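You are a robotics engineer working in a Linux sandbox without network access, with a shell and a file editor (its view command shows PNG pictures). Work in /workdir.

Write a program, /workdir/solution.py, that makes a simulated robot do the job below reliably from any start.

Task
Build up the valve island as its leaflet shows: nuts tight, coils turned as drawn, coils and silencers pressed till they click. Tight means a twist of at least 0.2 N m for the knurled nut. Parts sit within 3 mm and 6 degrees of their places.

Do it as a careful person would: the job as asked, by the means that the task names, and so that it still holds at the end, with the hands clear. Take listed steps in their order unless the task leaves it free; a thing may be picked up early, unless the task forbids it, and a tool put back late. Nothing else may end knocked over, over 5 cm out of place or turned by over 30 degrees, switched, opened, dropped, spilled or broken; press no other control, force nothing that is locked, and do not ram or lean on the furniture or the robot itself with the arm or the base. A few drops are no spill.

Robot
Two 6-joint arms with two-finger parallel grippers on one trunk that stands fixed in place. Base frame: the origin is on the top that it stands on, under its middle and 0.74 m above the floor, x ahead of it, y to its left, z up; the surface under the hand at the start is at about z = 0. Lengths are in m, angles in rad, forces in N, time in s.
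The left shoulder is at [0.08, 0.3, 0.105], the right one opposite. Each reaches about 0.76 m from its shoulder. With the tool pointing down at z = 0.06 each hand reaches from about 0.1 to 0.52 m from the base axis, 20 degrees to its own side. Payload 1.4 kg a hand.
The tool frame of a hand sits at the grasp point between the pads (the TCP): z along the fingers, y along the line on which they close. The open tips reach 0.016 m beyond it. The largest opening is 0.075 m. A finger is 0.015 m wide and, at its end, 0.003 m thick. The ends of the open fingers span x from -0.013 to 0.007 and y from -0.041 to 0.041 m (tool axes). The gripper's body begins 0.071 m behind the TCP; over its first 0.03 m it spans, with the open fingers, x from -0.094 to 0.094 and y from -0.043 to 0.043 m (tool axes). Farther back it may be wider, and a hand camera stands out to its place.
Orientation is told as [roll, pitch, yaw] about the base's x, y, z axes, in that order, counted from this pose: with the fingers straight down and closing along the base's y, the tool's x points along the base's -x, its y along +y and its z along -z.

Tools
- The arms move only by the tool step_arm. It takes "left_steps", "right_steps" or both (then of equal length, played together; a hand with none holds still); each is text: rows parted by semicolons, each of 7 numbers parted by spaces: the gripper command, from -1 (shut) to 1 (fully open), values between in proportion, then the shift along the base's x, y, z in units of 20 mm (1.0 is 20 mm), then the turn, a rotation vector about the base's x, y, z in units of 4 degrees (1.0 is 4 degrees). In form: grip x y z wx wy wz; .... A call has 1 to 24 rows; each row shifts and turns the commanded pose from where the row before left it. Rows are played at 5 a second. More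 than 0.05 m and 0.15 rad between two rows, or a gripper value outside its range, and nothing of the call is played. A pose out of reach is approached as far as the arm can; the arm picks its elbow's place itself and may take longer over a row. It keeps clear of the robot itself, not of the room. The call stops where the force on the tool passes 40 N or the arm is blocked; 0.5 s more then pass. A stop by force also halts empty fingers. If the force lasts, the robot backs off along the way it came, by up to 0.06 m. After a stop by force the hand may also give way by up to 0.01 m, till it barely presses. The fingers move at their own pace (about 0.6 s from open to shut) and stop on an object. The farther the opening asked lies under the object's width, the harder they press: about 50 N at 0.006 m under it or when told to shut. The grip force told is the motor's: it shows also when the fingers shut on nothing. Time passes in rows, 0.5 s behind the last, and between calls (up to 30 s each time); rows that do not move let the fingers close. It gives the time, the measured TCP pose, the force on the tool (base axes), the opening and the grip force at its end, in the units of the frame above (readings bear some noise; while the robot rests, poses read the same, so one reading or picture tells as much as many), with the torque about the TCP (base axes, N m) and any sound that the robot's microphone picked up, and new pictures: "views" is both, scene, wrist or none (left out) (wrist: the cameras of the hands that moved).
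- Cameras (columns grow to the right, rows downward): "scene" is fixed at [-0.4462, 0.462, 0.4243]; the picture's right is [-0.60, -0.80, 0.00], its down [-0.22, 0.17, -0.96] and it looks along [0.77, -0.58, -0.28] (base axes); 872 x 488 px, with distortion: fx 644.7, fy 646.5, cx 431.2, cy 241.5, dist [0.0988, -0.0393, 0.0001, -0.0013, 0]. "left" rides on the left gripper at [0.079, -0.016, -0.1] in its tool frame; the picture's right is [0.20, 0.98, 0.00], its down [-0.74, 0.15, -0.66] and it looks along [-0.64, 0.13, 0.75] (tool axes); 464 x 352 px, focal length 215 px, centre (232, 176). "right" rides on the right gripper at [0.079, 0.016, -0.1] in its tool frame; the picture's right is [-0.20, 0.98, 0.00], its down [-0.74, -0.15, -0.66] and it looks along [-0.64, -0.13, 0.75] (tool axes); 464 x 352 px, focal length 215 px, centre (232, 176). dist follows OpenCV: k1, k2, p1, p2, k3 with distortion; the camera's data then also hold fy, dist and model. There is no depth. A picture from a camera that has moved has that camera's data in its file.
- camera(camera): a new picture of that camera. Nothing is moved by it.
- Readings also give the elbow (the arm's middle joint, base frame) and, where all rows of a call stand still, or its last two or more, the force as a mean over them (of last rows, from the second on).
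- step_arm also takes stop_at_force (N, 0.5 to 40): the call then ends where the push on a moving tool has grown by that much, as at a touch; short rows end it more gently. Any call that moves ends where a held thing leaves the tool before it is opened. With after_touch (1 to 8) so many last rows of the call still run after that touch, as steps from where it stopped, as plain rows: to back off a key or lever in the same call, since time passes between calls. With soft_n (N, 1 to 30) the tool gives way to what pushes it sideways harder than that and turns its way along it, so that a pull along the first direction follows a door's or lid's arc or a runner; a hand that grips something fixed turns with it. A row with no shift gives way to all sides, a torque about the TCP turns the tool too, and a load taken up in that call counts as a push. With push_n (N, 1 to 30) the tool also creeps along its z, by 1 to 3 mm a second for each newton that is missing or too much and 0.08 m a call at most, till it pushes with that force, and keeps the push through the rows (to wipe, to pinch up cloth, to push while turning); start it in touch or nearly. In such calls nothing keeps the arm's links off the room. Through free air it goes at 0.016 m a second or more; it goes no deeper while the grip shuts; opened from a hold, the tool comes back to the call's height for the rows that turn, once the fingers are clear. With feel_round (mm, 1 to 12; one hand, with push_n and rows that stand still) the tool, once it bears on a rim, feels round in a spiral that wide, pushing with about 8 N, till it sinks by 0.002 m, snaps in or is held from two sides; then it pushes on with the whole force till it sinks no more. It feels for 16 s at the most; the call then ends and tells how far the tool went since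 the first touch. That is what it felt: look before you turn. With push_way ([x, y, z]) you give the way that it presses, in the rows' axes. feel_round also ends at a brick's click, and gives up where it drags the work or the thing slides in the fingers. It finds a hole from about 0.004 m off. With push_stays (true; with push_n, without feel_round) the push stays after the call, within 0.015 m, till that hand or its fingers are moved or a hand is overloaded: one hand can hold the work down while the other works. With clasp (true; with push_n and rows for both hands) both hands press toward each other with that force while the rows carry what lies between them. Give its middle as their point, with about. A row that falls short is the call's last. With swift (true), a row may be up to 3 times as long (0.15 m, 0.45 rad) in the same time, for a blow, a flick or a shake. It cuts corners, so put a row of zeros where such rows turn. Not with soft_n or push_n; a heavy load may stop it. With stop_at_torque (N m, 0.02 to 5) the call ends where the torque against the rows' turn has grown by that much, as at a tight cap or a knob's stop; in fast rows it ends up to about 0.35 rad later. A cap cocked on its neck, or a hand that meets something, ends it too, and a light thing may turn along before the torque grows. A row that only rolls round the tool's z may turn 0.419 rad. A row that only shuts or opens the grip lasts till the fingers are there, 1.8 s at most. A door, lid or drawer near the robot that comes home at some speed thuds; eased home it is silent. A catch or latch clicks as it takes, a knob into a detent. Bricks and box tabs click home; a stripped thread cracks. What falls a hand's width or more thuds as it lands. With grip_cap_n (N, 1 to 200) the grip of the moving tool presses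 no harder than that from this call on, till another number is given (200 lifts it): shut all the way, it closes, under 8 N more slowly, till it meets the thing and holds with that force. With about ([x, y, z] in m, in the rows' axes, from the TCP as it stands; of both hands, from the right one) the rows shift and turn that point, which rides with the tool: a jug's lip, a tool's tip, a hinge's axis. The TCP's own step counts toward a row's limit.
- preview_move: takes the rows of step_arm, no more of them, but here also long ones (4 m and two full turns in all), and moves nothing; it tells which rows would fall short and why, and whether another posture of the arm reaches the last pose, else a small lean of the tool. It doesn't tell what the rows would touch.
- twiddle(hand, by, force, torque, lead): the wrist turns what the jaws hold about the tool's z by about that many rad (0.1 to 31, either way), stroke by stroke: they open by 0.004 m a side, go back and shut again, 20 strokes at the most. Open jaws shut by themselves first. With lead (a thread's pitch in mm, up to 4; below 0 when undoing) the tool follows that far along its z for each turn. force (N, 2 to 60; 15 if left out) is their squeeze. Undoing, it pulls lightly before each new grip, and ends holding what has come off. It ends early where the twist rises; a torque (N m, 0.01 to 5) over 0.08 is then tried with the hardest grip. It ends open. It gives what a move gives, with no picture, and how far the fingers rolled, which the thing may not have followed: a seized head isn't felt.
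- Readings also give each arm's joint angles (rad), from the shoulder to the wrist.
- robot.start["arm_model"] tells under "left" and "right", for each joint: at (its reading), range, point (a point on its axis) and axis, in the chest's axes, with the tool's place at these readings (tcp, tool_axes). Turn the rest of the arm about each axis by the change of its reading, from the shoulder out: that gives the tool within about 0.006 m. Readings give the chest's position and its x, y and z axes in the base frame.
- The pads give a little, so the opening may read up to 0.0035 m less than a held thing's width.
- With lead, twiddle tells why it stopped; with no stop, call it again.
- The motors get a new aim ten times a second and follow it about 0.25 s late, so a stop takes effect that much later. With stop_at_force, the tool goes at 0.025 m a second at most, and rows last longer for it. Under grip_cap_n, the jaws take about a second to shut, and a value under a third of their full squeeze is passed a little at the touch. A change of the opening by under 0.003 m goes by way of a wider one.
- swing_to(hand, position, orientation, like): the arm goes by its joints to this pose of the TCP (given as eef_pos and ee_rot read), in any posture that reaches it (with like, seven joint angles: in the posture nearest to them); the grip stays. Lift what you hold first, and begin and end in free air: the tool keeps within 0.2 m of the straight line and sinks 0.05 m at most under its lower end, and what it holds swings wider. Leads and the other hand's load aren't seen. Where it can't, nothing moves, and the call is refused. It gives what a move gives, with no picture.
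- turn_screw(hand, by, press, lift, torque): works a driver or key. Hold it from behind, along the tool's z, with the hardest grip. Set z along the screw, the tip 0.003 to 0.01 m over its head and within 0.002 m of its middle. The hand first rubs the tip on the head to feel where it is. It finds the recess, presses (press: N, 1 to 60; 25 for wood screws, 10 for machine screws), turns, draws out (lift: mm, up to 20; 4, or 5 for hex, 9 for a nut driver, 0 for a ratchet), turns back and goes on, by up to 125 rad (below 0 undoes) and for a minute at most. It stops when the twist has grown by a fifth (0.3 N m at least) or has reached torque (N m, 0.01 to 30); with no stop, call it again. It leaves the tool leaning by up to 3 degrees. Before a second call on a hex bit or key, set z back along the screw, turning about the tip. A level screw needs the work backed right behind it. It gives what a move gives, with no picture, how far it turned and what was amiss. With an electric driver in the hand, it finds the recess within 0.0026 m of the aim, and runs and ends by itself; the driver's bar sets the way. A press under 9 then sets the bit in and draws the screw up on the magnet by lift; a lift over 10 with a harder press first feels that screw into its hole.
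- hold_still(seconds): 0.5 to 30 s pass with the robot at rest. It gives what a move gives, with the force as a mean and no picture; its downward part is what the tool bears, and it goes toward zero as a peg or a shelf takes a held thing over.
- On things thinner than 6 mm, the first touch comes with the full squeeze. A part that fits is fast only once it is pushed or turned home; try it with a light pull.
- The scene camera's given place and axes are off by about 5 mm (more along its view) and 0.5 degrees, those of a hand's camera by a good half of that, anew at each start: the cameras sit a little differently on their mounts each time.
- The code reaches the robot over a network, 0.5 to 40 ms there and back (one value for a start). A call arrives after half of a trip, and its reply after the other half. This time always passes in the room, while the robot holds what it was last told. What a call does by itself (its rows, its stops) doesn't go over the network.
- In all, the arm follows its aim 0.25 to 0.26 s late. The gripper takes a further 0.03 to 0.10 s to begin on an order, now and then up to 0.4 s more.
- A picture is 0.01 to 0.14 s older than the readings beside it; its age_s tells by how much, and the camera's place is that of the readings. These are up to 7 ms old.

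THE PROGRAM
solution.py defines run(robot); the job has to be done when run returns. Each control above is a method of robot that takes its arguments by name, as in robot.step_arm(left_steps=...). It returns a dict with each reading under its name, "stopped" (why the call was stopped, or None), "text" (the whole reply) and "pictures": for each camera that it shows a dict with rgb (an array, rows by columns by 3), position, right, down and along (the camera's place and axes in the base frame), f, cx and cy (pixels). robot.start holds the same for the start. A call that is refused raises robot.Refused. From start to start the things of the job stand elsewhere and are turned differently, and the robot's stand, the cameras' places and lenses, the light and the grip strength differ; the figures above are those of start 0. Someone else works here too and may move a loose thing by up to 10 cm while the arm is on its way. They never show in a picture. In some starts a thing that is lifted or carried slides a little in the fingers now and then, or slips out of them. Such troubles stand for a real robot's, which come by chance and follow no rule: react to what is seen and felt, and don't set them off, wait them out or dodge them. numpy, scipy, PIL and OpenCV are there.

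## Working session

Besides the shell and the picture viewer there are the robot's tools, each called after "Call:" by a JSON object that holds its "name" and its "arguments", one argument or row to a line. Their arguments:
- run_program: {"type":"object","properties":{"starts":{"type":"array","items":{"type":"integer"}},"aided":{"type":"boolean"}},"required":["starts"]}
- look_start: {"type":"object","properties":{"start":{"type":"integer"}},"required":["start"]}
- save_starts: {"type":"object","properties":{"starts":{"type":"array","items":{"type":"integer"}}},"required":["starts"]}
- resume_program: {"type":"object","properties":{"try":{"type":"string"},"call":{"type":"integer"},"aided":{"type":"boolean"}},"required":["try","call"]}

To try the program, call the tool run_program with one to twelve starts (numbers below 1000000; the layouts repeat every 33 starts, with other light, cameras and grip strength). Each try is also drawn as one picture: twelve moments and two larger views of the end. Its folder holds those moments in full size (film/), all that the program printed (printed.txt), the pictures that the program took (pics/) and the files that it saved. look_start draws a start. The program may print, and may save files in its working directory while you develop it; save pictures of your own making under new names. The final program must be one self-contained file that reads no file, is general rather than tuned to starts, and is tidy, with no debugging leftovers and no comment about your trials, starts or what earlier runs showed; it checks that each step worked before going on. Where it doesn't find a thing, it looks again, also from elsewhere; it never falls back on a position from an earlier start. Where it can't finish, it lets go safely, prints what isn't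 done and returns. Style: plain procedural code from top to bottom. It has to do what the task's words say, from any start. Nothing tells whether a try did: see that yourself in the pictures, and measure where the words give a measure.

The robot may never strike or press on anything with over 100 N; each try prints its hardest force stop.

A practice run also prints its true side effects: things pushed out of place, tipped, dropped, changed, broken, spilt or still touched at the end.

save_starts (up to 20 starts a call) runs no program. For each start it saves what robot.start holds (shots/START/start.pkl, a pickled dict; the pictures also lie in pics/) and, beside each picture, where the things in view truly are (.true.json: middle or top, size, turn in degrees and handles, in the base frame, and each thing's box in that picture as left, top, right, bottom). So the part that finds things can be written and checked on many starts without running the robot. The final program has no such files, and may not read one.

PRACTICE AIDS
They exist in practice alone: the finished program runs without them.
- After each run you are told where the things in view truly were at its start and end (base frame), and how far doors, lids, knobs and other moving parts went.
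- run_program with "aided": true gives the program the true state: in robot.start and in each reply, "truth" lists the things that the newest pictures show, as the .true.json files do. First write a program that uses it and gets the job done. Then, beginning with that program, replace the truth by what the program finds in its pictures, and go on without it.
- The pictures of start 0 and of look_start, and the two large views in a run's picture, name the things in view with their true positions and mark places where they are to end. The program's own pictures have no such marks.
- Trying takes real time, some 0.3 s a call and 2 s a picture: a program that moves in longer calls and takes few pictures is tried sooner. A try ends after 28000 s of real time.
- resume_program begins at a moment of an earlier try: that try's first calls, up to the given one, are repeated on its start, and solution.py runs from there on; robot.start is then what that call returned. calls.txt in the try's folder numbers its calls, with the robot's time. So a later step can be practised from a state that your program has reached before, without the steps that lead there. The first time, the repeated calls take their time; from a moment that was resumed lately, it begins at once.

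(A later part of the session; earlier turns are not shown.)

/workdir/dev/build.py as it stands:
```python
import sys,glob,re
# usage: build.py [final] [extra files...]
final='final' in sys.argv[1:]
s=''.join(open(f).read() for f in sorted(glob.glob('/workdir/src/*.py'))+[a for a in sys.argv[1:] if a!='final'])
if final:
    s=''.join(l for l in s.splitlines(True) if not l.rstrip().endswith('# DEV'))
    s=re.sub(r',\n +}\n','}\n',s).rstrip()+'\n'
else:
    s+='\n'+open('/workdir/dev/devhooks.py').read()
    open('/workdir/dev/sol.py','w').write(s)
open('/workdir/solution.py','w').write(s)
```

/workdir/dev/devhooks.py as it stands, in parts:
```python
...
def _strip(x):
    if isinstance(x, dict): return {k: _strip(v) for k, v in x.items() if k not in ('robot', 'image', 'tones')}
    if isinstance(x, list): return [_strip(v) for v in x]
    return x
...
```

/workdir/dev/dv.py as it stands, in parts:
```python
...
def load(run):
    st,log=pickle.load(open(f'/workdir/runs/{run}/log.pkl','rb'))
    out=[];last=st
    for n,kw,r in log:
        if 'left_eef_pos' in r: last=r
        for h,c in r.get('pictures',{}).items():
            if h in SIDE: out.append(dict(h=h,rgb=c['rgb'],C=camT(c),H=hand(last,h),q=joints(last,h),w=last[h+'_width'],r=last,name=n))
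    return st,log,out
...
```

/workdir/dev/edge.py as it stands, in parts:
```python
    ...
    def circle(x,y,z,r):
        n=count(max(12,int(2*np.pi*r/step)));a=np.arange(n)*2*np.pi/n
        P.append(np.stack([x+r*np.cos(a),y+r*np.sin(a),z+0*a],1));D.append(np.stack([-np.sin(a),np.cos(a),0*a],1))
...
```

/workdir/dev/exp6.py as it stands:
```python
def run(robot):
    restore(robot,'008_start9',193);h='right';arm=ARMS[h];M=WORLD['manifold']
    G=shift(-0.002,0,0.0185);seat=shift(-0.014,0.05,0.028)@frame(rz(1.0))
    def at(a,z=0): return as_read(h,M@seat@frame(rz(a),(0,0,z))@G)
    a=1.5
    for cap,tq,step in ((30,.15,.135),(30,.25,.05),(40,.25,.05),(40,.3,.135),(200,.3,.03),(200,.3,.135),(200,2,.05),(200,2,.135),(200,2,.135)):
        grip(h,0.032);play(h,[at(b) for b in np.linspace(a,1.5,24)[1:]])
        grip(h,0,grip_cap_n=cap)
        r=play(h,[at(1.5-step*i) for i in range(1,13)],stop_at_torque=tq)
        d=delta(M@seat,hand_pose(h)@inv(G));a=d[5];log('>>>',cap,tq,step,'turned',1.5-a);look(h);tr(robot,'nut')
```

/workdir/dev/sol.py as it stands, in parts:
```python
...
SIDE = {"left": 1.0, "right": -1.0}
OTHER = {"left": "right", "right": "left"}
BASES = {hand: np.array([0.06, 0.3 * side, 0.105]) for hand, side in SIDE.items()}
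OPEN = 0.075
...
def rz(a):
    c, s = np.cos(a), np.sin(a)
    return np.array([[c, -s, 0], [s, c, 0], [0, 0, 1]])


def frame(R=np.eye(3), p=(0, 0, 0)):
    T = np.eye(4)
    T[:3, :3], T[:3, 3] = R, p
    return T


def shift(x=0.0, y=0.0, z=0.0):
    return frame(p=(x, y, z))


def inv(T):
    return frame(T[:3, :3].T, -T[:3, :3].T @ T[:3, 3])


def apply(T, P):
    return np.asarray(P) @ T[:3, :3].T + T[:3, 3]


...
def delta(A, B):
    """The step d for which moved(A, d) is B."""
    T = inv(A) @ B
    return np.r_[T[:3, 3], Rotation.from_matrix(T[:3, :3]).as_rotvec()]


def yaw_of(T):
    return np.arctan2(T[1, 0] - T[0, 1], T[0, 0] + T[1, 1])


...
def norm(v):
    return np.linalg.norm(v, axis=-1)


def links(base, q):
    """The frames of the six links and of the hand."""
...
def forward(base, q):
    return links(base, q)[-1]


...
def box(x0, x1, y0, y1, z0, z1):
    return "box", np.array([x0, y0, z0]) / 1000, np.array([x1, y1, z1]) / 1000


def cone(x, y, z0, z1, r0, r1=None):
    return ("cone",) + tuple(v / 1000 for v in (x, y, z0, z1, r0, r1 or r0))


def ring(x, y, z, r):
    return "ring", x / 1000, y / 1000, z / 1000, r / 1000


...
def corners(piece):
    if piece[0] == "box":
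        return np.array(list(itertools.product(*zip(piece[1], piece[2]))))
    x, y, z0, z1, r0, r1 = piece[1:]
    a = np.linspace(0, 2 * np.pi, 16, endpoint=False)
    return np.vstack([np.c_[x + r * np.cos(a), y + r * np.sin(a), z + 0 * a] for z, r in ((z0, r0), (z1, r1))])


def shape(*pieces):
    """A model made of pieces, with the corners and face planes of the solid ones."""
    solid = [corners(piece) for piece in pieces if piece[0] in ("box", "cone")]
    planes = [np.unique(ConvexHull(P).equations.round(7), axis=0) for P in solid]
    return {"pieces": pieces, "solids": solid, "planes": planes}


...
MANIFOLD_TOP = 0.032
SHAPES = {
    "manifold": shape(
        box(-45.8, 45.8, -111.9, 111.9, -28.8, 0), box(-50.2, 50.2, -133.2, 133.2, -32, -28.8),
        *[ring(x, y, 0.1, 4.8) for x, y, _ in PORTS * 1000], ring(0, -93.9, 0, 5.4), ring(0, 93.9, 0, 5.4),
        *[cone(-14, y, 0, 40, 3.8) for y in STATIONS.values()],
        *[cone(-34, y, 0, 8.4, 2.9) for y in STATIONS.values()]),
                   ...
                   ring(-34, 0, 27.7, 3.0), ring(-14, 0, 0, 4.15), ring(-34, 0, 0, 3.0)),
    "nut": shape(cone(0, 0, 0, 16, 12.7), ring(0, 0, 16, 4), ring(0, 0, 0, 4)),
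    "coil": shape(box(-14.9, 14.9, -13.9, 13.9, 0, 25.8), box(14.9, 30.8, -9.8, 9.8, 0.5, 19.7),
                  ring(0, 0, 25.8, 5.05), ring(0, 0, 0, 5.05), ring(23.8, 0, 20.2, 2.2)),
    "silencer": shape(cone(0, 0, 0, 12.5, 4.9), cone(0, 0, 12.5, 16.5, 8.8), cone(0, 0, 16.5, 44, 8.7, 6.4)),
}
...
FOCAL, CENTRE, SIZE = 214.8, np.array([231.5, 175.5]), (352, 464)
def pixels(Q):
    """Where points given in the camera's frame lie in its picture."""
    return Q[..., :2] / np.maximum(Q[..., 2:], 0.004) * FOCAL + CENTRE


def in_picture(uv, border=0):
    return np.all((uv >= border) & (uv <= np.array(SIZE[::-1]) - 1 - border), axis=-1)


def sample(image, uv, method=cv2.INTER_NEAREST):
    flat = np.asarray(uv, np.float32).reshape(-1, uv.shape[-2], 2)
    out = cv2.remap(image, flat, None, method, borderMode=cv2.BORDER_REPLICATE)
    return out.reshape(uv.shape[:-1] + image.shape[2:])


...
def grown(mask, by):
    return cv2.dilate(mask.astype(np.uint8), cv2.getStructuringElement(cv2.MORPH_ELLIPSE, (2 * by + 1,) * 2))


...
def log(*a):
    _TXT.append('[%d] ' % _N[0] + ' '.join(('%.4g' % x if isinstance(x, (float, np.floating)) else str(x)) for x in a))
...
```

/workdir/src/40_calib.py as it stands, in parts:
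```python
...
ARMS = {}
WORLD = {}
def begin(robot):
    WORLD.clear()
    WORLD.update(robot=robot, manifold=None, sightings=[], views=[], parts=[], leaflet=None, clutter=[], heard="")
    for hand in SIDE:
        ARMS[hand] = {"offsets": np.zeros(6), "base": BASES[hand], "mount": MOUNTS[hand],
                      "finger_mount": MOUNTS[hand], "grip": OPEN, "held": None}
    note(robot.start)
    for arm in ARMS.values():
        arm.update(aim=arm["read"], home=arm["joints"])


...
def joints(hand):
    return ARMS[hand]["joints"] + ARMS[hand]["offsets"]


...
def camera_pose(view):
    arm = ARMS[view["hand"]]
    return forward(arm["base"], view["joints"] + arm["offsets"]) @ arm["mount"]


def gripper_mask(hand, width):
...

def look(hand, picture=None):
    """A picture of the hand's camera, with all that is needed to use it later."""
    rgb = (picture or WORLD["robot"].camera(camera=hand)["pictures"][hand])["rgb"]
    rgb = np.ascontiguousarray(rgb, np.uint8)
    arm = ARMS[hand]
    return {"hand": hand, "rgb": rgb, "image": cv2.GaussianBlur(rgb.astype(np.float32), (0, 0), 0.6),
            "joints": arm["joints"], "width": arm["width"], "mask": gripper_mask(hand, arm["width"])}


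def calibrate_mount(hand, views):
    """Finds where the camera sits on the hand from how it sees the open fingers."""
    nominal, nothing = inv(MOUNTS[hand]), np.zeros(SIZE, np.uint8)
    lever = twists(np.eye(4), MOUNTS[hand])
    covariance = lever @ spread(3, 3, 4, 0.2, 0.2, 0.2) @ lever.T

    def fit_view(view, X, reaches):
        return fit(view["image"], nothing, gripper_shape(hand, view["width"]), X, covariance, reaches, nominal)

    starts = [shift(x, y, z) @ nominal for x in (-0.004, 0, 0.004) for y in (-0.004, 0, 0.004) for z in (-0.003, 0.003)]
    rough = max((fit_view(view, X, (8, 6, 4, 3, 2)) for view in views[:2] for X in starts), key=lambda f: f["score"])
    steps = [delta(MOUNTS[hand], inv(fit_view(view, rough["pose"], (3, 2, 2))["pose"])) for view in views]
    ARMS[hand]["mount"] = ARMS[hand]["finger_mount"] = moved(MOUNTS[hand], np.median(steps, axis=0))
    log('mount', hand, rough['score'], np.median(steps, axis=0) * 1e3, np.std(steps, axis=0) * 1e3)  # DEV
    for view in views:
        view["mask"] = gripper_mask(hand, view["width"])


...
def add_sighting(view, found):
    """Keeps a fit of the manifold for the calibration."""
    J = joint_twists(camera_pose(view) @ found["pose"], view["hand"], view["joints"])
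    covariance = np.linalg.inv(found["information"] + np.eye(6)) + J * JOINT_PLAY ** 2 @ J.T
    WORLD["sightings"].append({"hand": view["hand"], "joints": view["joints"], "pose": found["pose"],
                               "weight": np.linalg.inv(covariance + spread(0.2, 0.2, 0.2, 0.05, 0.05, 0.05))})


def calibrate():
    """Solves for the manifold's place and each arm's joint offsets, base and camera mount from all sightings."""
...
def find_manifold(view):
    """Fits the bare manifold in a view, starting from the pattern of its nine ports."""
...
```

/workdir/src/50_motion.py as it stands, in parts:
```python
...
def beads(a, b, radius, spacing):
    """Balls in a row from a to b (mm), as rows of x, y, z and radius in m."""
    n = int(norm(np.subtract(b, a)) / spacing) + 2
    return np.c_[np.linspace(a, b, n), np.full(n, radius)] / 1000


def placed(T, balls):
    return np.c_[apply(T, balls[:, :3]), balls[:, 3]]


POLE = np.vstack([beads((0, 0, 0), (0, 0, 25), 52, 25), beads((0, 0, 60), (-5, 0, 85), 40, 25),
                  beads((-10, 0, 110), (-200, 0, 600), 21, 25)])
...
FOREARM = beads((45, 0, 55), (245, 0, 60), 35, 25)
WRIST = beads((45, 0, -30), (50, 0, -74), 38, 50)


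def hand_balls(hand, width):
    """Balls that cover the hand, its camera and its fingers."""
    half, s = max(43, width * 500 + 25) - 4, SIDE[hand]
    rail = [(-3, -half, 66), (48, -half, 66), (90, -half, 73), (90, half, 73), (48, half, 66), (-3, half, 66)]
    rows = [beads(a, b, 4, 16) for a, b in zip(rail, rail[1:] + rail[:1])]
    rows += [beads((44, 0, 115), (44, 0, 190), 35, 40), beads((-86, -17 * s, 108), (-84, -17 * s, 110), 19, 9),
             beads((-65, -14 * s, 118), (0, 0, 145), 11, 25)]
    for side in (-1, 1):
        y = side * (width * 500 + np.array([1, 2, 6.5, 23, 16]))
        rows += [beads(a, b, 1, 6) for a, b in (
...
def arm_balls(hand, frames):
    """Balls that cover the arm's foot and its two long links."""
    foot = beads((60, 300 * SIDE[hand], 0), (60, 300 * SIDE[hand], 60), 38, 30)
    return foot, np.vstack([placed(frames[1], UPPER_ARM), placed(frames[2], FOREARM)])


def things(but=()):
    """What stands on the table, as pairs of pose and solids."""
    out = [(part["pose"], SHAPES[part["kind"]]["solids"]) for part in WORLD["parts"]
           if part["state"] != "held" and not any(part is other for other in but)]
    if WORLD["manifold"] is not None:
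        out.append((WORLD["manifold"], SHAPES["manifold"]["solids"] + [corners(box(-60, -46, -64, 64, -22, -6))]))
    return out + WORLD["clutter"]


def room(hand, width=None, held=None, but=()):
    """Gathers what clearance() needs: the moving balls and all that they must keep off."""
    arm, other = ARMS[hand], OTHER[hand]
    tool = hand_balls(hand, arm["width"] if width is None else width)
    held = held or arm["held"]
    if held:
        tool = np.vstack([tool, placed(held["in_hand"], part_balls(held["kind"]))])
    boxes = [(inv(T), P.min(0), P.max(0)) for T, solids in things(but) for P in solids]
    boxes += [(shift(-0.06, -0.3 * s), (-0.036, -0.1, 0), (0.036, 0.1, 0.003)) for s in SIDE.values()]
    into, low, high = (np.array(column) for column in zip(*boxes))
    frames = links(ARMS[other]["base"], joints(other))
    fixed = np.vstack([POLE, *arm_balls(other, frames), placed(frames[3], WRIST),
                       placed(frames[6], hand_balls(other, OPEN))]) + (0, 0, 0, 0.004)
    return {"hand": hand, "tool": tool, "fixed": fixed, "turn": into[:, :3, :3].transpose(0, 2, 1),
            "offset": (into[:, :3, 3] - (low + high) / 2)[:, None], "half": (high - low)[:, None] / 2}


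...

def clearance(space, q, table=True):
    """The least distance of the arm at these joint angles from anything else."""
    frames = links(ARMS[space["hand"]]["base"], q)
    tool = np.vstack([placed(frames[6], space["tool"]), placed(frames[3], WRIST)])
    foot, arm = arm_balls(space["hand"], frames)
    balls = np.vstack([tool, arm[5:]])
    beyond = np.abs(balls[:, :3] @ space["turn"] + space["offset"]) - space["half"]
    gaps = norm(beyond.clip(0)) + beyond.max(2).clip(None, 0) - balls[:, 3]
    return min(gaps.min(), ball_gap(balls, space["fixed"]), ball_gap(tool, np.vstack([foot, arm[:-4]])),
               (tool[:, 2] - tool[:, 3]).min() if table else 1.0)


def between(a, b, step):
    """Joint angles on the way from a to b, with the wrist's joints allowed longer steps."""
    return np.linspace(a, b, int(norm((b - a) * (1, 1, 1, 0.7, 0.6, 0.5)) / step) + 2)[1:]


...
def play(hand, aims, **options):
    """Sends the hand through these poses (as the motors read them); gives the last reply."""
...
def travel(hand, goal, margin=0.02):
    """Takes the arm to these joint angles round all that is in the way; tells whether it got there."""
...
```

View /tmp/m.jpg

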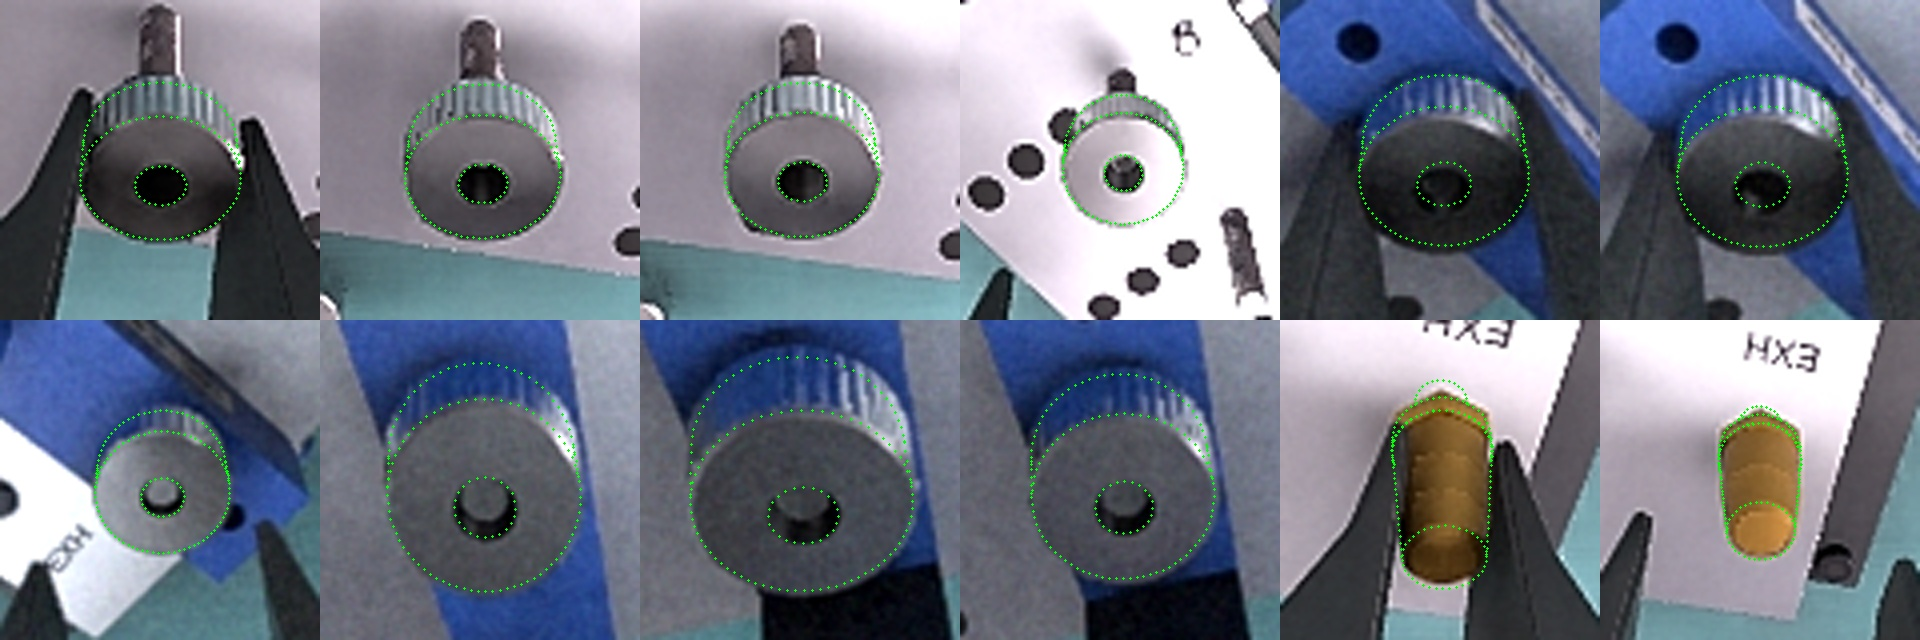

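```bash
cd /workdir && python3 - <<'E'
p='src/20_shapes.py';s=open(p).read()
s=s.replace('shape(cone(0, 0, 0, 16, 12.7), ring(0, 0, 16, 4), ring(0, 0, 0, 4))','shape(cone(0, 0, 0, 5, 9), cone(0, 0, 5, 15.8, 13.05), ring(0, 0, 16, 4.15), ring(0, 0, 0, 4.15))')
s=s.replace('cone(0, 0, 0, 12.5, 4.9), cone(0, 0, 12.5, 16.5, 8.8), cone(0, 0, 16.5, 44, 8.7, 6.4)','cone(0, 0, 0, 12, 4.9), cone(0, 0, 12, 16.5, 8.8), cone(0, 0, 16.5, 43.3, 8.6, 6.4)')
open(p,'w').write(s)
E
python3 dev/build.py dev/expbase.py dev/exp6.py; cd dev; cat > t7.py <<'E'
from sol import *
import pickle
ims=[]
for s in range(20):
    st=pickle.load(open(f'../shots/{s}/start.pkl','rb'));o=[]
    for h in SIDE:
        rgb=st['pictures'][h]['rgb'];im=cv2.GaussianBlur(rgb.astype(np.float32),(0,0),1.0)
        L=np.log(im+6);c=L[...,[0,2]]-L[...,1:2]
        t=np.median(c[:70].reshape(-1,2),axis=0);g=np.median(c[300:340,120:340].reshape(-1,2),axis=0)
        o.append(np.r_[t,np.median(im[:70,:,1]),g,np.median(im[300:340,120:340,1])].round(2))
        if s in (2,6,8,13,17) and h=='right':
            ims.append(np.vstack([rgb[:,:,::-1],cv2.applyColorMap(np.clip(norm(c-t)/0.4*255,0,255).astype(np.uint8),cv2.COLORMAP_JET)]))
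    print(s,*o)
cv2.imwrite('/tmp/m.jpg',cv2.resize(np.hstack(ims),None,fx=.8,fy=.8))
E
python3 t7.py
```

```text
0 [ -0.3    0.04 150.88   0.01   0.03  39.66] [ -0.33   0.07 108.68  -0.01   0.05  33.07]
1 [ -0.26   0.04 122.8    0.06   0.04  32.91] [ -0.26   0.05 108.54   0.06   0.05  27.63]
2 [ -0.29   0.08 131.58  -0.01   0.07  36.31] [ -0.27   0.06 118.49   0.04   0.05  30.08]
3 [ -0.33   0.06 126.8   -0.     0.05  36.07] [ -0.29   0.05 120.83   0.04   0.05  35.95]
4 [ -0.27   0.05 143.35   0.04   0.03  39.18] [ -0.27   0.05 122.25   0.02   0.04  32.22]
5 [ -0.3    0.06 127.04  -0.     0.04  33.19] [ -0.31   0.05 120.04   0.01   0.05  42.63]
6 [ -0.28   0.02 106.02   0.02   0.03  18.96] [-0.33  0.06 98.26 -0.09  0.08 18.83]
7 [ -0.34   0.06 121.7   -0.03   0.05  39.47] [ -0.32   0.08 105.68  -0.01   0.07  27.07]
8 [ -0.26   0.02 122.86   0.03   0.01  27.78] [ -0.26   0.01 107.17   0.06  -0.01  26.83]
9 [ -0.31   0.04 128.     0.01   0.02  31.07] [-0.34  0.06 95.53 -0.02  0.05 28.48]
10 [ -0.29   0.06 183.4   -0.     0.05  57.76] [ -0.29   0.03 144.11   0.04   0.02  46.27]
11 [ -0.27  -0.   155.85   0.03  -0.01  47.65] [ -0.28   0.01 125.44   0.05   0.    39.62]
12 [-0.22  0.   94.21  0.09 -0.01 27.44] [ -0.26   0.02 102.84   0.04   0.01  23.94]
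13 [ -0.18  -0.03 132.39   0.13  -0.06  37.19] [-0.28  0.02 94.5   0.01 -0.01 21.72]
14 [ -0.28   0.03 148.89   0.03   0.02  43.33] [ -0.27   0.   108.01   0.06  -0.01  30.8 ]
15 [ -0.26  -0.03 122.1    0.05  -0.05  32.62] [ -0.26  -0.03 104.81   0.04  -0.04  28.73]
16 [ -0.27  -0.01 108.41   0.02  -0.03  33.66] [ -0.28  -0.   101.69   0.01  -0.02  26.22]
17 [ -0.32   0.02 111.26  -0.01   0.01  33.41] [ -0.28  -0.01 102.32   0.05  -0.02  27.42]
18 [ -0.29   0.04 149.26   0.02   0.03  46.93] [ -0.29   0.05 115.04   0.04   0.04  31.96]
19 [ -0.28   0.03 118.78   0.03   0.02  35.2 ] [ -0.35   0.08 105.97  -0.02   0.07  33.09]
```

View /tmp/m.jpg

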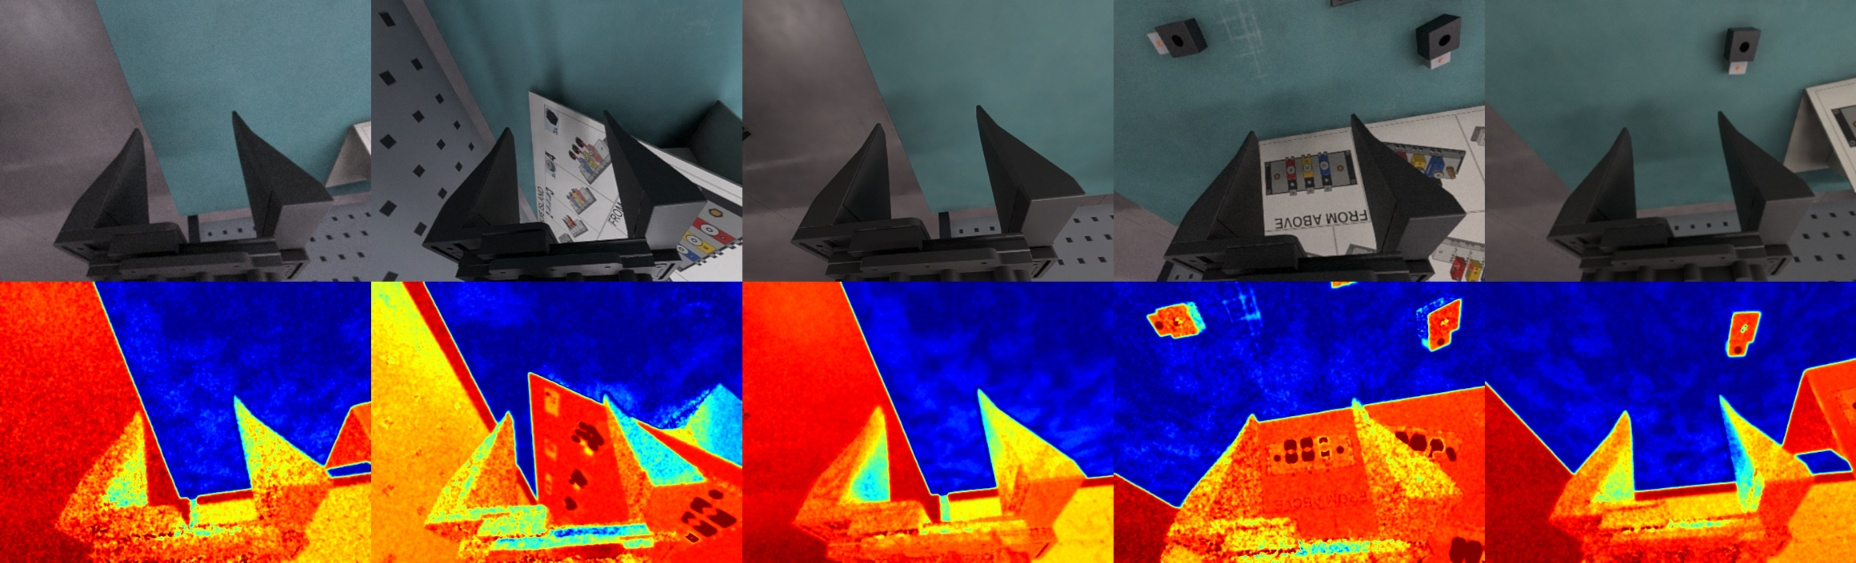

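```bash
cd /workdir && python3 - <<'E'
p='src/40_calib.py';s=open(p).read()
a=s.index('def look(');b=s.index('def calibrate_mount')
s=s[:a]+s[b:]
s=s.replace('''    for view in views:
        view["mask"] = gripper_mask(hand, view["width"])
''','')
s=s.replace('leaflet=None, clutter=[], heard="")','leaflet=None, heard="")')
open(p,'w').write(s)
p='src/50_motion.py';s=open(p).read()
s=s.replace('''    return out + WORLD["clutter"]
''','''    if WORLD["leaflet"] is not None:
        out.append((WORLD["leaflet"], [corners(box(0, 120, -210, 210, 0, 320))]))
    return out
''')
s=s.replace('def room(hand, width=None, held=None, but=()):','def room(hand, width=None, held=None, but=(), floor=LOOSE_TOP):')
s=s.replace('''    boxes += [(shift(-0.06, -0.3 * s), (-0.036, -0.1, 0), (0.036, 0.1, 0.003)) for s in SIDE.values()]
    frames = links(ARMS[other]["base"], joints(other))
    fixed = np.vstack([POLE, *arm_balls(other, frames), placed(frames[3], WRIST),
                       placed(frames[6], hand_balls(other, OPEN))]) + (0, 0, 0, 0.004)
    return {"hand": hand, "tool": tool, "fixed": fixed, "turn": into[:, :3, :3].transpose(0, 2, 1),
''','''    boxes += [(np.eye(4), P.min(0), P.max(0)) for P in FOOT_PLATES]
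XX''') if False else s
s=s.replace('''    boxes += [(shift(-0.06, -0.3 * s), (-0.036, -0.1, 0), (0.036, 0.1, 0.003)) for s in SIDE.values()]
''','')
s=s.replace('''    frames = links(ARMS[other]["base"], joints(other))
    fixed = np.vstack([POLE, *arm_balls(other, frames), placed(frames[3], WRIST),
                       placed(frames[6], hand_balls(other, OPEN))]) + (0, 0, 0, 0.004)
    return {"hand": hand, "tool": tool, "fixed": fixed, "turn": into[:, :3, :3].transpose(0, 2, 1),
            "offset"''','''    return {"hand": hand, "tool": tool, "fixed": np.vstack([POLE, whole_arm(OTHER[hand])]) + (0, 0, 0, 0.004),
            "floor": floor, "turn": into[:, :3, :3].transpose(0, 2, 1),
            "offset"''')
s=s.replace('arm, other = ARMS[hand], OTHER[hand]\n','arm = ARMS[hand]\n')
s=s.replace('''def things(but=()):
    """What stands on the table, as pairs of pose and solids."""
    out = [(part["pose"], SHAPES[part["kind"]]["solids"]) for part in WORLD["parts"]
           if part["state"] != "held" and not any(part is other for other in but)]
''','''def whole_arm(hand):
    frames = links(ARMS[hand]["base"], joints(hand))
    return np.vstack([*arm_balls(hand, frames), placed(frames[3], WRIST), placed(frames[6], hand_balls(hand, OPEN))])


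def things(but=()):
    """What stands on the table, as pairs of pose and solids."""
    out = [(part["pose"], SHAPES[part["kind"]]["solids"]) for part in WORLD["parts"]
           if part["state"] != "held" and not any(part is other for other in but)]
    out.append((np.eye(4), FOOT_PLATES))
''')
s=s.replace('''WRIST = beads((45, 0, -30), (50, 0, -74), 38, 50)
''','''WRIST = beads((45, 0, -30), (50, 0, -74), 38, 50)
FOOT_PLATES = [corners(box(24, 96, y - 100, y + 100, 0, 3)) for y in (-300, 300)]
LOOSE_TOP = 0.055
CELL = 0.01
GRID = np.stack(np.meshgrid(np.arange(-0.4, 1.0, CELL), np.arange(-1.1, 1.1, CELL), 0.0, indexing="ij"), -1)[:, :, 0]


def on_map(table, P):
    """What a map of the table holds under these points."""
    cells = np.rint((P[..., :2] - GRID[0, 0, :2]) / CELL).astype(int).clip(0, np.array(table.shape) - 1)
    return table[cells[..., 0], cells[..., 1]]
''')
s=s.replace('def clearance(space, q, table=True):','def clearance(space, q):')
s=s.replace('''               (tool[:, 2] - tool[:, 3]).min() if table else 1.0)''','''               (tool[:, 2] - tool[:, 3]).min() - space["floor"], (on_map(WORLD["open"], balls) - balls[:, 3]).min())''')
open(p,'w').write(s)
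E
cat > src/60_look.py <<'E'
# ---------------------------------------------------------------- looking round

TABLE_TONE = np.array([-0.31, 0.0], np.float32)
PARKED = np.array([0.0, -0.4, 1.75, 1.4, 0.0, 0.0])


def tones(rgb):
    """Red and blue against green, as logarithms."""
    level = np.log(cv2.GaussianBlur(np.asarray(rgb, np.float32), (0, 0), 0.9) + 6)
    return level[..., ::2] - level[..., 1:2]


def balance_colours(hand, rgb):
    """Finds a camera's colour cast from the grey gripper and the table."""
    tone = tones(rgb)
    off = tone - TABLE_TONE
    table = norm(off - np.median(tone[300:340, 120:340], axis=(0, 1))) < 0.15
    ARMS[hand]["cast"] = np.median(off[table], axis=0) if table.any() else np.zeros(2, np.float32)


def look(hand, picture=None):
    """A picture of the hand's camera, with all that is needed to use it later."""
    rgb = (picture or WORLD["robot"].camera(camera=hand)["pictures"][hand])["rgb"]
    rgb = np.ascontiguousarray(rgb, np.uint8)
    arm = ARMS[hand]
    if "cast" not in arm:
        balance_colours(hand, rgb)
    view = {"hand": hand, "rgb": rgb, "image": cv2.GaussianBlur(rgb.astype(np.float32), (0, 0), 0.6),
            "joints": arm["joints"], "width": arm["width"], "tone": tones(rgb) - arm["cast"]}
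    into, robot = inv(camera_pose(view)), np.zeros(SIZE, np.uint8)
    own = arm_balls(hand, links(arm["base"], joints(hand)))
    for ball in placed(into, np.vstack([POLE, whole_arm(OTHER[hand]), *own])):
        if ball[2] > 0.02:
            cv2.circle(robot, pixels(ball[:3]).astype(int).tolist(), int((ball[3] + 0.003) * FOCAL / ball[2]), 1, -1)
    view["mask"] = gripper_mask(hand, arm["width"]) | robot
    table, green = (norm(view["tone"] - TABLE_TONE) < 0.15) & (view["mask"] == 0), view["image"][..., 1]
    view["light"] = green / (np.median(green[table]) if table.any() else 100)
    view["table"] = (table & (view["light"] > 0.38)).astype(np.uint8)
    return view


def in_sight(camera, mask, P, far):
    """Which points a camera sees from near enough and steeply enough, and their pixels."""
    Q = apply(inv(camera), P)
    uv, distance = pixels(Q), norm(Q)
    seen = in_picture(uv, 6) & (distance < far) & (camera[2, 3] - P[..., 2] > 0.45 * distance)
    return seen & (sample(mask, uv) == 0), uv


def footprint(T, solids, margin):
    """The cells of the map that lie under the solids or near them."""
    cells = (apply(T, np.vstack(solids))[:, 1::-1] - GRID[0, 0, 1::-1]) / CELL
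    under = cv2.fillConvexPoly(np.zeros(GRID.shape[:2], np.uint8), cv2.convexHull(np.rint(cells).astype(np.int32)), 1)
    return grown(under, round(margin / CELL)) > 0


def map_table():
    """Maps where bare table was seen. Wide stretches without any may hold something tall, and the arms keep off."""
    bare, looks = np.zeros(GRID.shape[:2], bool), np.zeros(GRID.shape[:2])
    for view in WORLD["views"]:
        camera = camera_pose(view)
        seen, uv = in_sight(camera, view["mask"], GRID, 0.6)
        bare |= seen & (sample(cv2.erode(view["table"], np.ones((5, 5), np.uint8)), uv) > 0)
        looks += in_sight(camera, grown(view["mask"], 10), GRID, 0.45)[0] * view["fresh"]
    known = bare | (GRID[..., 0] < 0.1) | (GRID[..., 0] < 0.33) & (np.abs(GRID[..., 1]) < 0.39)
    for T, solids in things():
        known |= footprint(T, solids, 0.04)
    wide = grown(cv2.distanceTransform((~known).astype(np.uint8), cv2.DIST_L2, 5) > 9, 13) & ~known
    inside, outside = (cv2.distanceTransform(cells, cv2.DIST_L2, 5) for cells in (wide, 1 - wide))
    WORLD.update(bare=bare, looks=looks, open=(outside - inside) * CELL)


def go_and_look(hand, merit, least):
    """Looks from the posture whose camera pose has the most merit, if that is worth it."""
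    arm, chance, space = ARMS[hand], WORLD["chance"], room(hand)
    Q = chance.uniform((-1.9, -0.7, 0.8, -0.75, -0.25, -1.95), (1.9, 0.9, 2.4, 0.25, 0.25, 1.95), (1500, 6))
    Q[:, 3] += np.pi - Q[:, 1] - Q[:, 2]
    poses = [(q, forward(arm["base"], q)) for q in Q[Q[:, 3] < 1.42]]
    rated = [(merit(T @ arm["mount"]), q) for q, T in poses if 0.095 < T[2, 3] < 0.26]
    rated = sorted((r for r in rated if r[0] > least), key=lambda r: -r[0] / (6 + norm(r[1] - joints(hand))))
    for q in itertools.islice((q for _, q in rated if clearance(space, q) > 0.025), 3):
        if travel(hand, q, 0.025):
            return look(hand)
    return None


def keep(view):
    """Adds a view to what is known of the table."""
    WORLD["views"].append(view)
    view["fresh"] = True
    found = find_manifold(view)
    if found:
        add_sighting(view, found)
        if WORLD["manifold"] is None:
            seen = camera_pose(view) @ found["pose"]
            WORLD["manifold"] = frame(rz(yaw_of(seen)), (*seen[:2, 3], MANIFOLD_TOP))
        calibrate()
    map_table()


def sweep(hand):
    """Looks over the arm's half of the table until all of it was seen twice."""
    mask, cells = grown(gripper_mask(hand, OPEN), 10), GRID[::3, ::3]
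    half = (cells[..., 0] > 0) & (cells[..., 1] * SIDE[hand] > -0.03) & (norm(cells - BASES[hand]) < 0.68)
    half &= norm(cells - BASES[hand] * (1, 1, 0)) > 0.06
    for _ in range(14):
        need = half * (2 - WORLD["looks"][::3, ::3]).clip(0) ** 2 * np.where(WORLD["open"][::3, ::3] > -0.03, 1, 0.2)
        P, need = cells[need > 0], need[need > 0]
        view = len(P) and go_and_look(hand, lambda camera: need @ in_sight(camera, mask, P, 0.45)[0], 10)
        if not view:
            break
        keep(view)


def look_at(hand, point, distance, earlier=()):
    """Looks at a point from about this distance, and otherwise than from the earlier camera poses."""
    mask = grown(gripper_mask(hand, OPEN), 20)

    def merit(camera):
        seen, uv = in_sight(camera, mask, np.array([point]), 0.45)
        novelty = min([1.0] + [norm(delta(camera, other) * (5, 5, 5, 1, 1, 1)) for other in earlier if seen[0]])
        off = np.r_[(uv[0] - (232, 100)) / (200, 110), (norm(camera[:3, 3] - point) - distance) / 0.12]
        return seen[0] * novelty / (1 + off @ off)

    return go_and_look(hand, merit, 0.02)


def park(hand):
    return np.abs(joints(hand) - PARKED).max() < 0.12 or travel(hand, PARKED)


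def survey():
    """Draws both arms back, calibrates them and maps the table."""
    first = {hand: look(hand, WORLD["robot"].start["pictures"][hand]) for hand in SIDE}
    for hand in SIDE:
        play(hand, [forward(BASES[hand], q) for q in between(joints(hand), PARKED, 0.06)])
    for hand in SIDE:
        calibrate_mount(hand, [first[hand], look(hand)])
        keep(look(hand))
    for hand in SIDE:
        sweep(hand)
        park(hand)
    for hand in SIDE:
        calibrate_mount(hand, [view for view in WORLD["views"] if view["hand"] == hand])
        for _ in range(6):
            earlier = [camera_pose(s) for s in WORLD["sightings"] if s["hand"] == hand and norm(s["pose"][:3, 3]) < 0.3]
            view = len(earlier) < 6 and look_at(hand, WORLD["manifold"][:3, 3], 0.19, earlier)
            if not view:
                break
            keep(view)
        park(hand)


E
sed -i 's/leaflet=None, heard="")/leaflet=None, heard="",\n                 chance=np.random.default_rng(0))/' src/40_calib.py
python3 - <<'E'
p='/workdir/dev/devhooks.py';s=open(p).read()
s=s.replace("('robot', 'image', 'tones')","('robot', 'image', 'tone', 'light', 'table', 'mask', 'rgb')")
open(p,'w').write(s)
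E
cat > dev/exp7.py <<'E'
def run(robot):
    begin(robot);survey()
    log('M',WORLD['manifold'][:3,3]*1e3,np.degrees(yaw_of(WORLD['manifold'])),[np.degrees(a['offsets']) for a in ARMS.values()],len(WORLD['views']),[(s['hand'][0],round(s['misfit'])) for s in WORLD['sightings']])
    cv2.imwrite('map.png',np.dstack([WORLD['bare']*200,WORLD['looks'].clip(0,2)*100,(WORLD['open']<0)*200]).astype(np.uint8)[::-1,::-1])
E
python3 dev/build.py dev/exp7.py
```

```text
(no output)
```

Call:
{"name": "run_program", "arguments": {
  "starts": [0,6],
  "aided": true
}}

```text
start 0: the program ran to its end; ended at 242 s after 101 calls; force stops 0; side effects: none; picture: runs/010_start0/film.png
truly, at the start (base frame, m): blue valve middle [0.151, 0.209, 0.026], turned -176.0 degrees; yellow valve middle [0.127, 0.015, 0.026], turned -170.0 degrees; red valve middle [0.148, -0.151, 0.026], turned 141.0 degrees; knurled nut middle [0.05, -0.14, 0.008], turned -123.0 degrees; solenoid coil middle [0.168, -0.523, 0.013], turned 94.0 degrees; knurled nut middle [0.398, -0.192, 0.008], turned -149.0 degrees; solenoid coil middle [0.405, -0.108, 0.013], turned 16.0 degrees; knurled nut middle [0.229, -0.416, 0.008], turned -19.0 degrees; solenoid coil middle [0.413, -0.322, 0.013], turned -164.0 degrees; silencer middle [0.411, 0.075, 0.022], turned -7.0 degrees; silencer middle [0.353, -0.072, 0.022], turned 30.0 degrees; silencer stand middle [0.365, 0.105, 0.009], turned -90.0 degrees; leaflet middle [0.599, -0.16, 0.133], turned -81.0 degrees; notebook middle [0.64, 0.35, 0.007], turned -82.0 degrees
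truly, at the end (base frame, m): blue valve middle [0.151, 0.209, 0.026], turned -176.0 degrees; yellow valve middle [0.127, 0.015, 0.026], turned -170.0 degrees; red valve middle [0.148, -0.151, 0.026], turned 141.0 degrees; knurled nut middle [0.05, -0.14, 0.008], turned -123.0 degrees; solenoid coil middle [0.168, -0.523, 0.013], turned 94.0 degrees; knurled nut middle [0.398, -0.192, 0.008], turned -149.0 degrees; solenoid coil middle [0.405, -0.108, 0.013], turned 16.0 degrees; knurled nut middle [0.229, -0.416, 0.008], turned -19.0 degrees; solenoid coil middle [0.413, -0.322, 0.013], turned -164.0 degrees; silencer middle [0.411, 0.075, 0.022], turned -7.0 degrees; silencer middle [0.353, -0.072, 0.022], turned 30.0 degrees; silencer stand middle [0.365, 0.105, 0.009], turned -90.0 degrees; leaflet middle [0.599, -0.16, 0.133], turned -81.0 degrees

start 6: the program ran to its end; ended at 83 s after 32 calls; force stops 0; side effects: none; picture: runs/010_start6/film.png
truly, at the start (base frame, m): blue valve middle [0.557, 0.264, 0.026], turned 59.0 degrees; yellow valve middle [0.694, 0.212, 0.026], turned 63.0 degrees; red valve middle [0.385, 0.187, 0.026], turned -92.0 degrees; knurled nut middle [0.272, -0.036, 0.008], turned 67.0 degrees; solenoid coil middle [0.115, -0.009, 0.013], turned -41.0 degrees; knurled nut middle [0.473, 0.197, 0.008], turned -52.0 degrees; solenoid coil middle [0.26, 0.111, 0.013], turned -21.0 degrees; knurled nut middle [0.302, 0.176, 0.008], turned 160.0 degrees; solenoid coil middle [0.241, 0.041, 0.013], turned 142.0 degrees; silencer middle [0.574, -0.034, 0.022], turned -147.0 degrees; silencer middle [0.514, -0.066, 0.022], turned 125.0 degrees; leaflet middle [0.645, -0.267, 0.076], turned 168.0 degrees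; silencer stand middle [0.655, -0.015, 0.009], turned 180.0 degrees
truly, at the end (base frame, m): blue valve middle [0.557, 0.264, 0.026], turned 59.0 degrees; yellow valve middle [0.694, 0.212, 0.026], turned 63.0 degrees; red valve middle [0.385, 0.187, 0.026], turned -92.0 degrees; knurled nut middle [0.272, -0.036, 0.008], turned 67.0 degrees; solenoid coil middle [0.115, -0.009, 0.013], turned -41.0 degrees; knurled nut middle [0.473, 0.197, 0.008], turned -52.0 degrees; solenoid coil middle [0.26, 0.111, 0.013], turned -21.0 degrees; knurled nut middle [0.302, 0.176, 0.008], turned 160.0 degrees; solenoid coil middle [0.241, 0.041, 0.013], turned 142.0 degrees; silencer middle [0.574, -0.034, 0.022], turned -147.0 degrees; silencer middle [0.514, -0.066, 0.022], turned 125.0 degrees; leaflet middle [0.645, -0.267, 0.076], turned 168.0 degrees
.025):
       ~~~~~~^^^^^^^^^^^^^^^^
  File "solution.py", line 715, in travel
    reply = play(hand, [forward(BASES[hand], q - arm["offsets"]) for q in way])
  File "solution.py", line 670, in play
    reply = note(WORLD["robot"].step_arm(**{hand + "_steps": "; ".join(rows)}, **options))
                 ~~~~~~~~~~~~~~~~~~~~~~~^^^^^^^^^^^^^^^^^^^^^^^^^^^^^^^^^^^^^^^^^^^^^^^^^
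  File "solution.py", line 904, in f
    r = getattr(s._r, n)(**kw)
    return self._answer()
           ~~~~~~~~~~~~^^
Refused: row 1 steps farther than a row can; nothing moved
```

```bash
cd /workdir && grep -v ' play ' runs/010_start0/log.txt | cut -c1-700; sed 's/  */ /g' runs/010_start6/log.txt | grep -B12 Traceback | cut -c1-200; head -5 runs/010_start6/log.txt | cut -c1-200; python3 - <<'E'
import cv2,glob,numpy as np
fs=sorted((f for f in glob.glob('runs/010_start0/pics/*.png') if '/000_' not in f))
ims=[cv2.resize(cv2.imread(f),None,fx=.45,fy=.45,interpolation=cv2.INTER_AREA) for f in fs]
ims.append(cv2.resize(cv2.imread('runs/010_start0/map.png'),ims[0].shape[1::-1]))
while len(ims)%9: ims.append(0*ims[0])
cv2.imwrite('/tmp/m.jpg',np.vstack([np.hstack(ims[i:i+9]) for i in range(0,len(ims),9)]))
E
```

```text
[3] mount left 0.9864 [-1.96  0.19  1.14 -2.4   0.34  1.15] [0.   0.01 0.02 0.17 0.12 0.12]
[5] mount right 0.9906 [ 0.2  -1.81 -2.26 -0.21 -0.37 -1.73] [0.01 0.01 0.01 0.13 0.07 0.03]
[80] mount left 0.9819 [-1.96  0.18  1.13 -2.36  0.32  1.16] [0.05 0.04 0.04 0.24 0.35 0.3 ]
[94] mount right 0.9859 [ 0.16 -1.77 -2.23  0.11 -0.13 -1.65] [0.06 0.06 0.04 0.38 0.37 0.32]
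[101] M [ 292.28 -121.68   32.02] -0.004503 [array([-0.22,  0.64, -0.09, -2.63,  2.06,  0.16]), array([-0.16,  0.01, -0.05,  0.63, -0.04, -0.61])] 39 [('r', 9), ('l', 4), ('r', 27), ('r', 2), ('r', 6), ('r', 6), ('r', 3), ('l', 6), ('l', 3), ('l', 4), ('l', 6), ('l', 6), ('r', 3), ('r', 10), ('r', 14)]
[101] real s 96.08 cpu 15.29
[24] <step_arm> {'hardest press of base, trunk or arm so far': '39 N'}
[24] play left 24 {} lag [-0.1 0.8 -0.7 0.1 0.2 -0.2] F [-0.5 3. 1.9] T [-0.06 0.03 0.02] w 0.0749 0
[26] <step_arm> {'hardest press of base, trunk or arm so far': '39 N'}
[26] play left 10 {} lag [ 0.8 0.3 0.1 0.3 -0. -0.5] F [ 2. -3.2 -1.4] T [-0.02 0.04 -0.04] w 0.0749 0.1
[28] <step_arm> {'hardest press of base, trunk or arm so far': '39 N'}
[28] play left 24 {} lag [ 0.9 0.2 -0.7 0.1 0. -0.1] F [-1.2 -1. -2.1] T [ 0.01 0.03 -0.02] w 0.0749 0
[29] <step_arm> {'left hand out of reach, approached as far as the arm can': 'row 9 (row 9: joint 4 at its end (1 is at the shoulder); short by 0.019 m and 0.07 rad)', 'hardest press of base, trunk or
[29] play left 24 {} lag [ 53.1 133. 31.6 48.3 -23.3 4.6] F [ 0.3 -0.2 0.9] T [-0.03 -0.02 0.01] w 0.0749 0
[30] <step_arm> {'left hand out of reach, approached as far as the arm can': 'row 5 (row 5: joint 4 at its end (1 is at the shoulder); short by 0.01 m and 0.07 rad)', 'hardest press of base, trunk or 
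[30] play left 24 {} lag [ 78.1 100.6 225.9 30.9 -64.2 22.5] F [-1.3 0.9 -2.1] T [0.04 0.01 0.04] w 0.0749 0
[31] <step_arm> {'left hand out of reach, approached as far as the arm can': 'row 2 (row 2: joint 4 at its end (1 is at the shoulder); short by 0.004 m and 0.017 rad)', 'hardest press of base, trunk o
[31] play left 7 {} lag [ 46.6 133.9 266.4 26.3 -67.9 22. ] F [-1. 0.3 -3.2] T [0.27 0.12 0.05] w 0.0749 0.2
[32] Traceback (most recent call last):
[1] play left 16 {} lag [ 0.6 -0.4 -0.1  0.   0.  -0.2] F [0.3 0.  1.5] T [ 0.02 -0.04  0.  ] w 0.0749 0.1
[2] play right 16 {} lag [-0.6  0.1 -0.7  0.2  0.3  0.1] F [0.3 0.6 2. ] T [0.02 0.05 0.01] w 0.0749 0
[3] mount left 0.991 [-0.37  0.9   1.76  1.74  1.2   1.07] [0.05 0.03 0.   0.3  0.31 0.08]
[5] mount right 0.9864 [ 1.06 -1.86  1.5   1.88 -1.02  0.28] [0.01 0.   0.01 0.09 0.07 0.06]
[7] play left 21 {} lag [ 1.   0.4  0.3  0.1 -0.3 -0.2] F [1.5 0.9 1.1] T [ 0.01  0.   -0.02] w 0.0749 0
```

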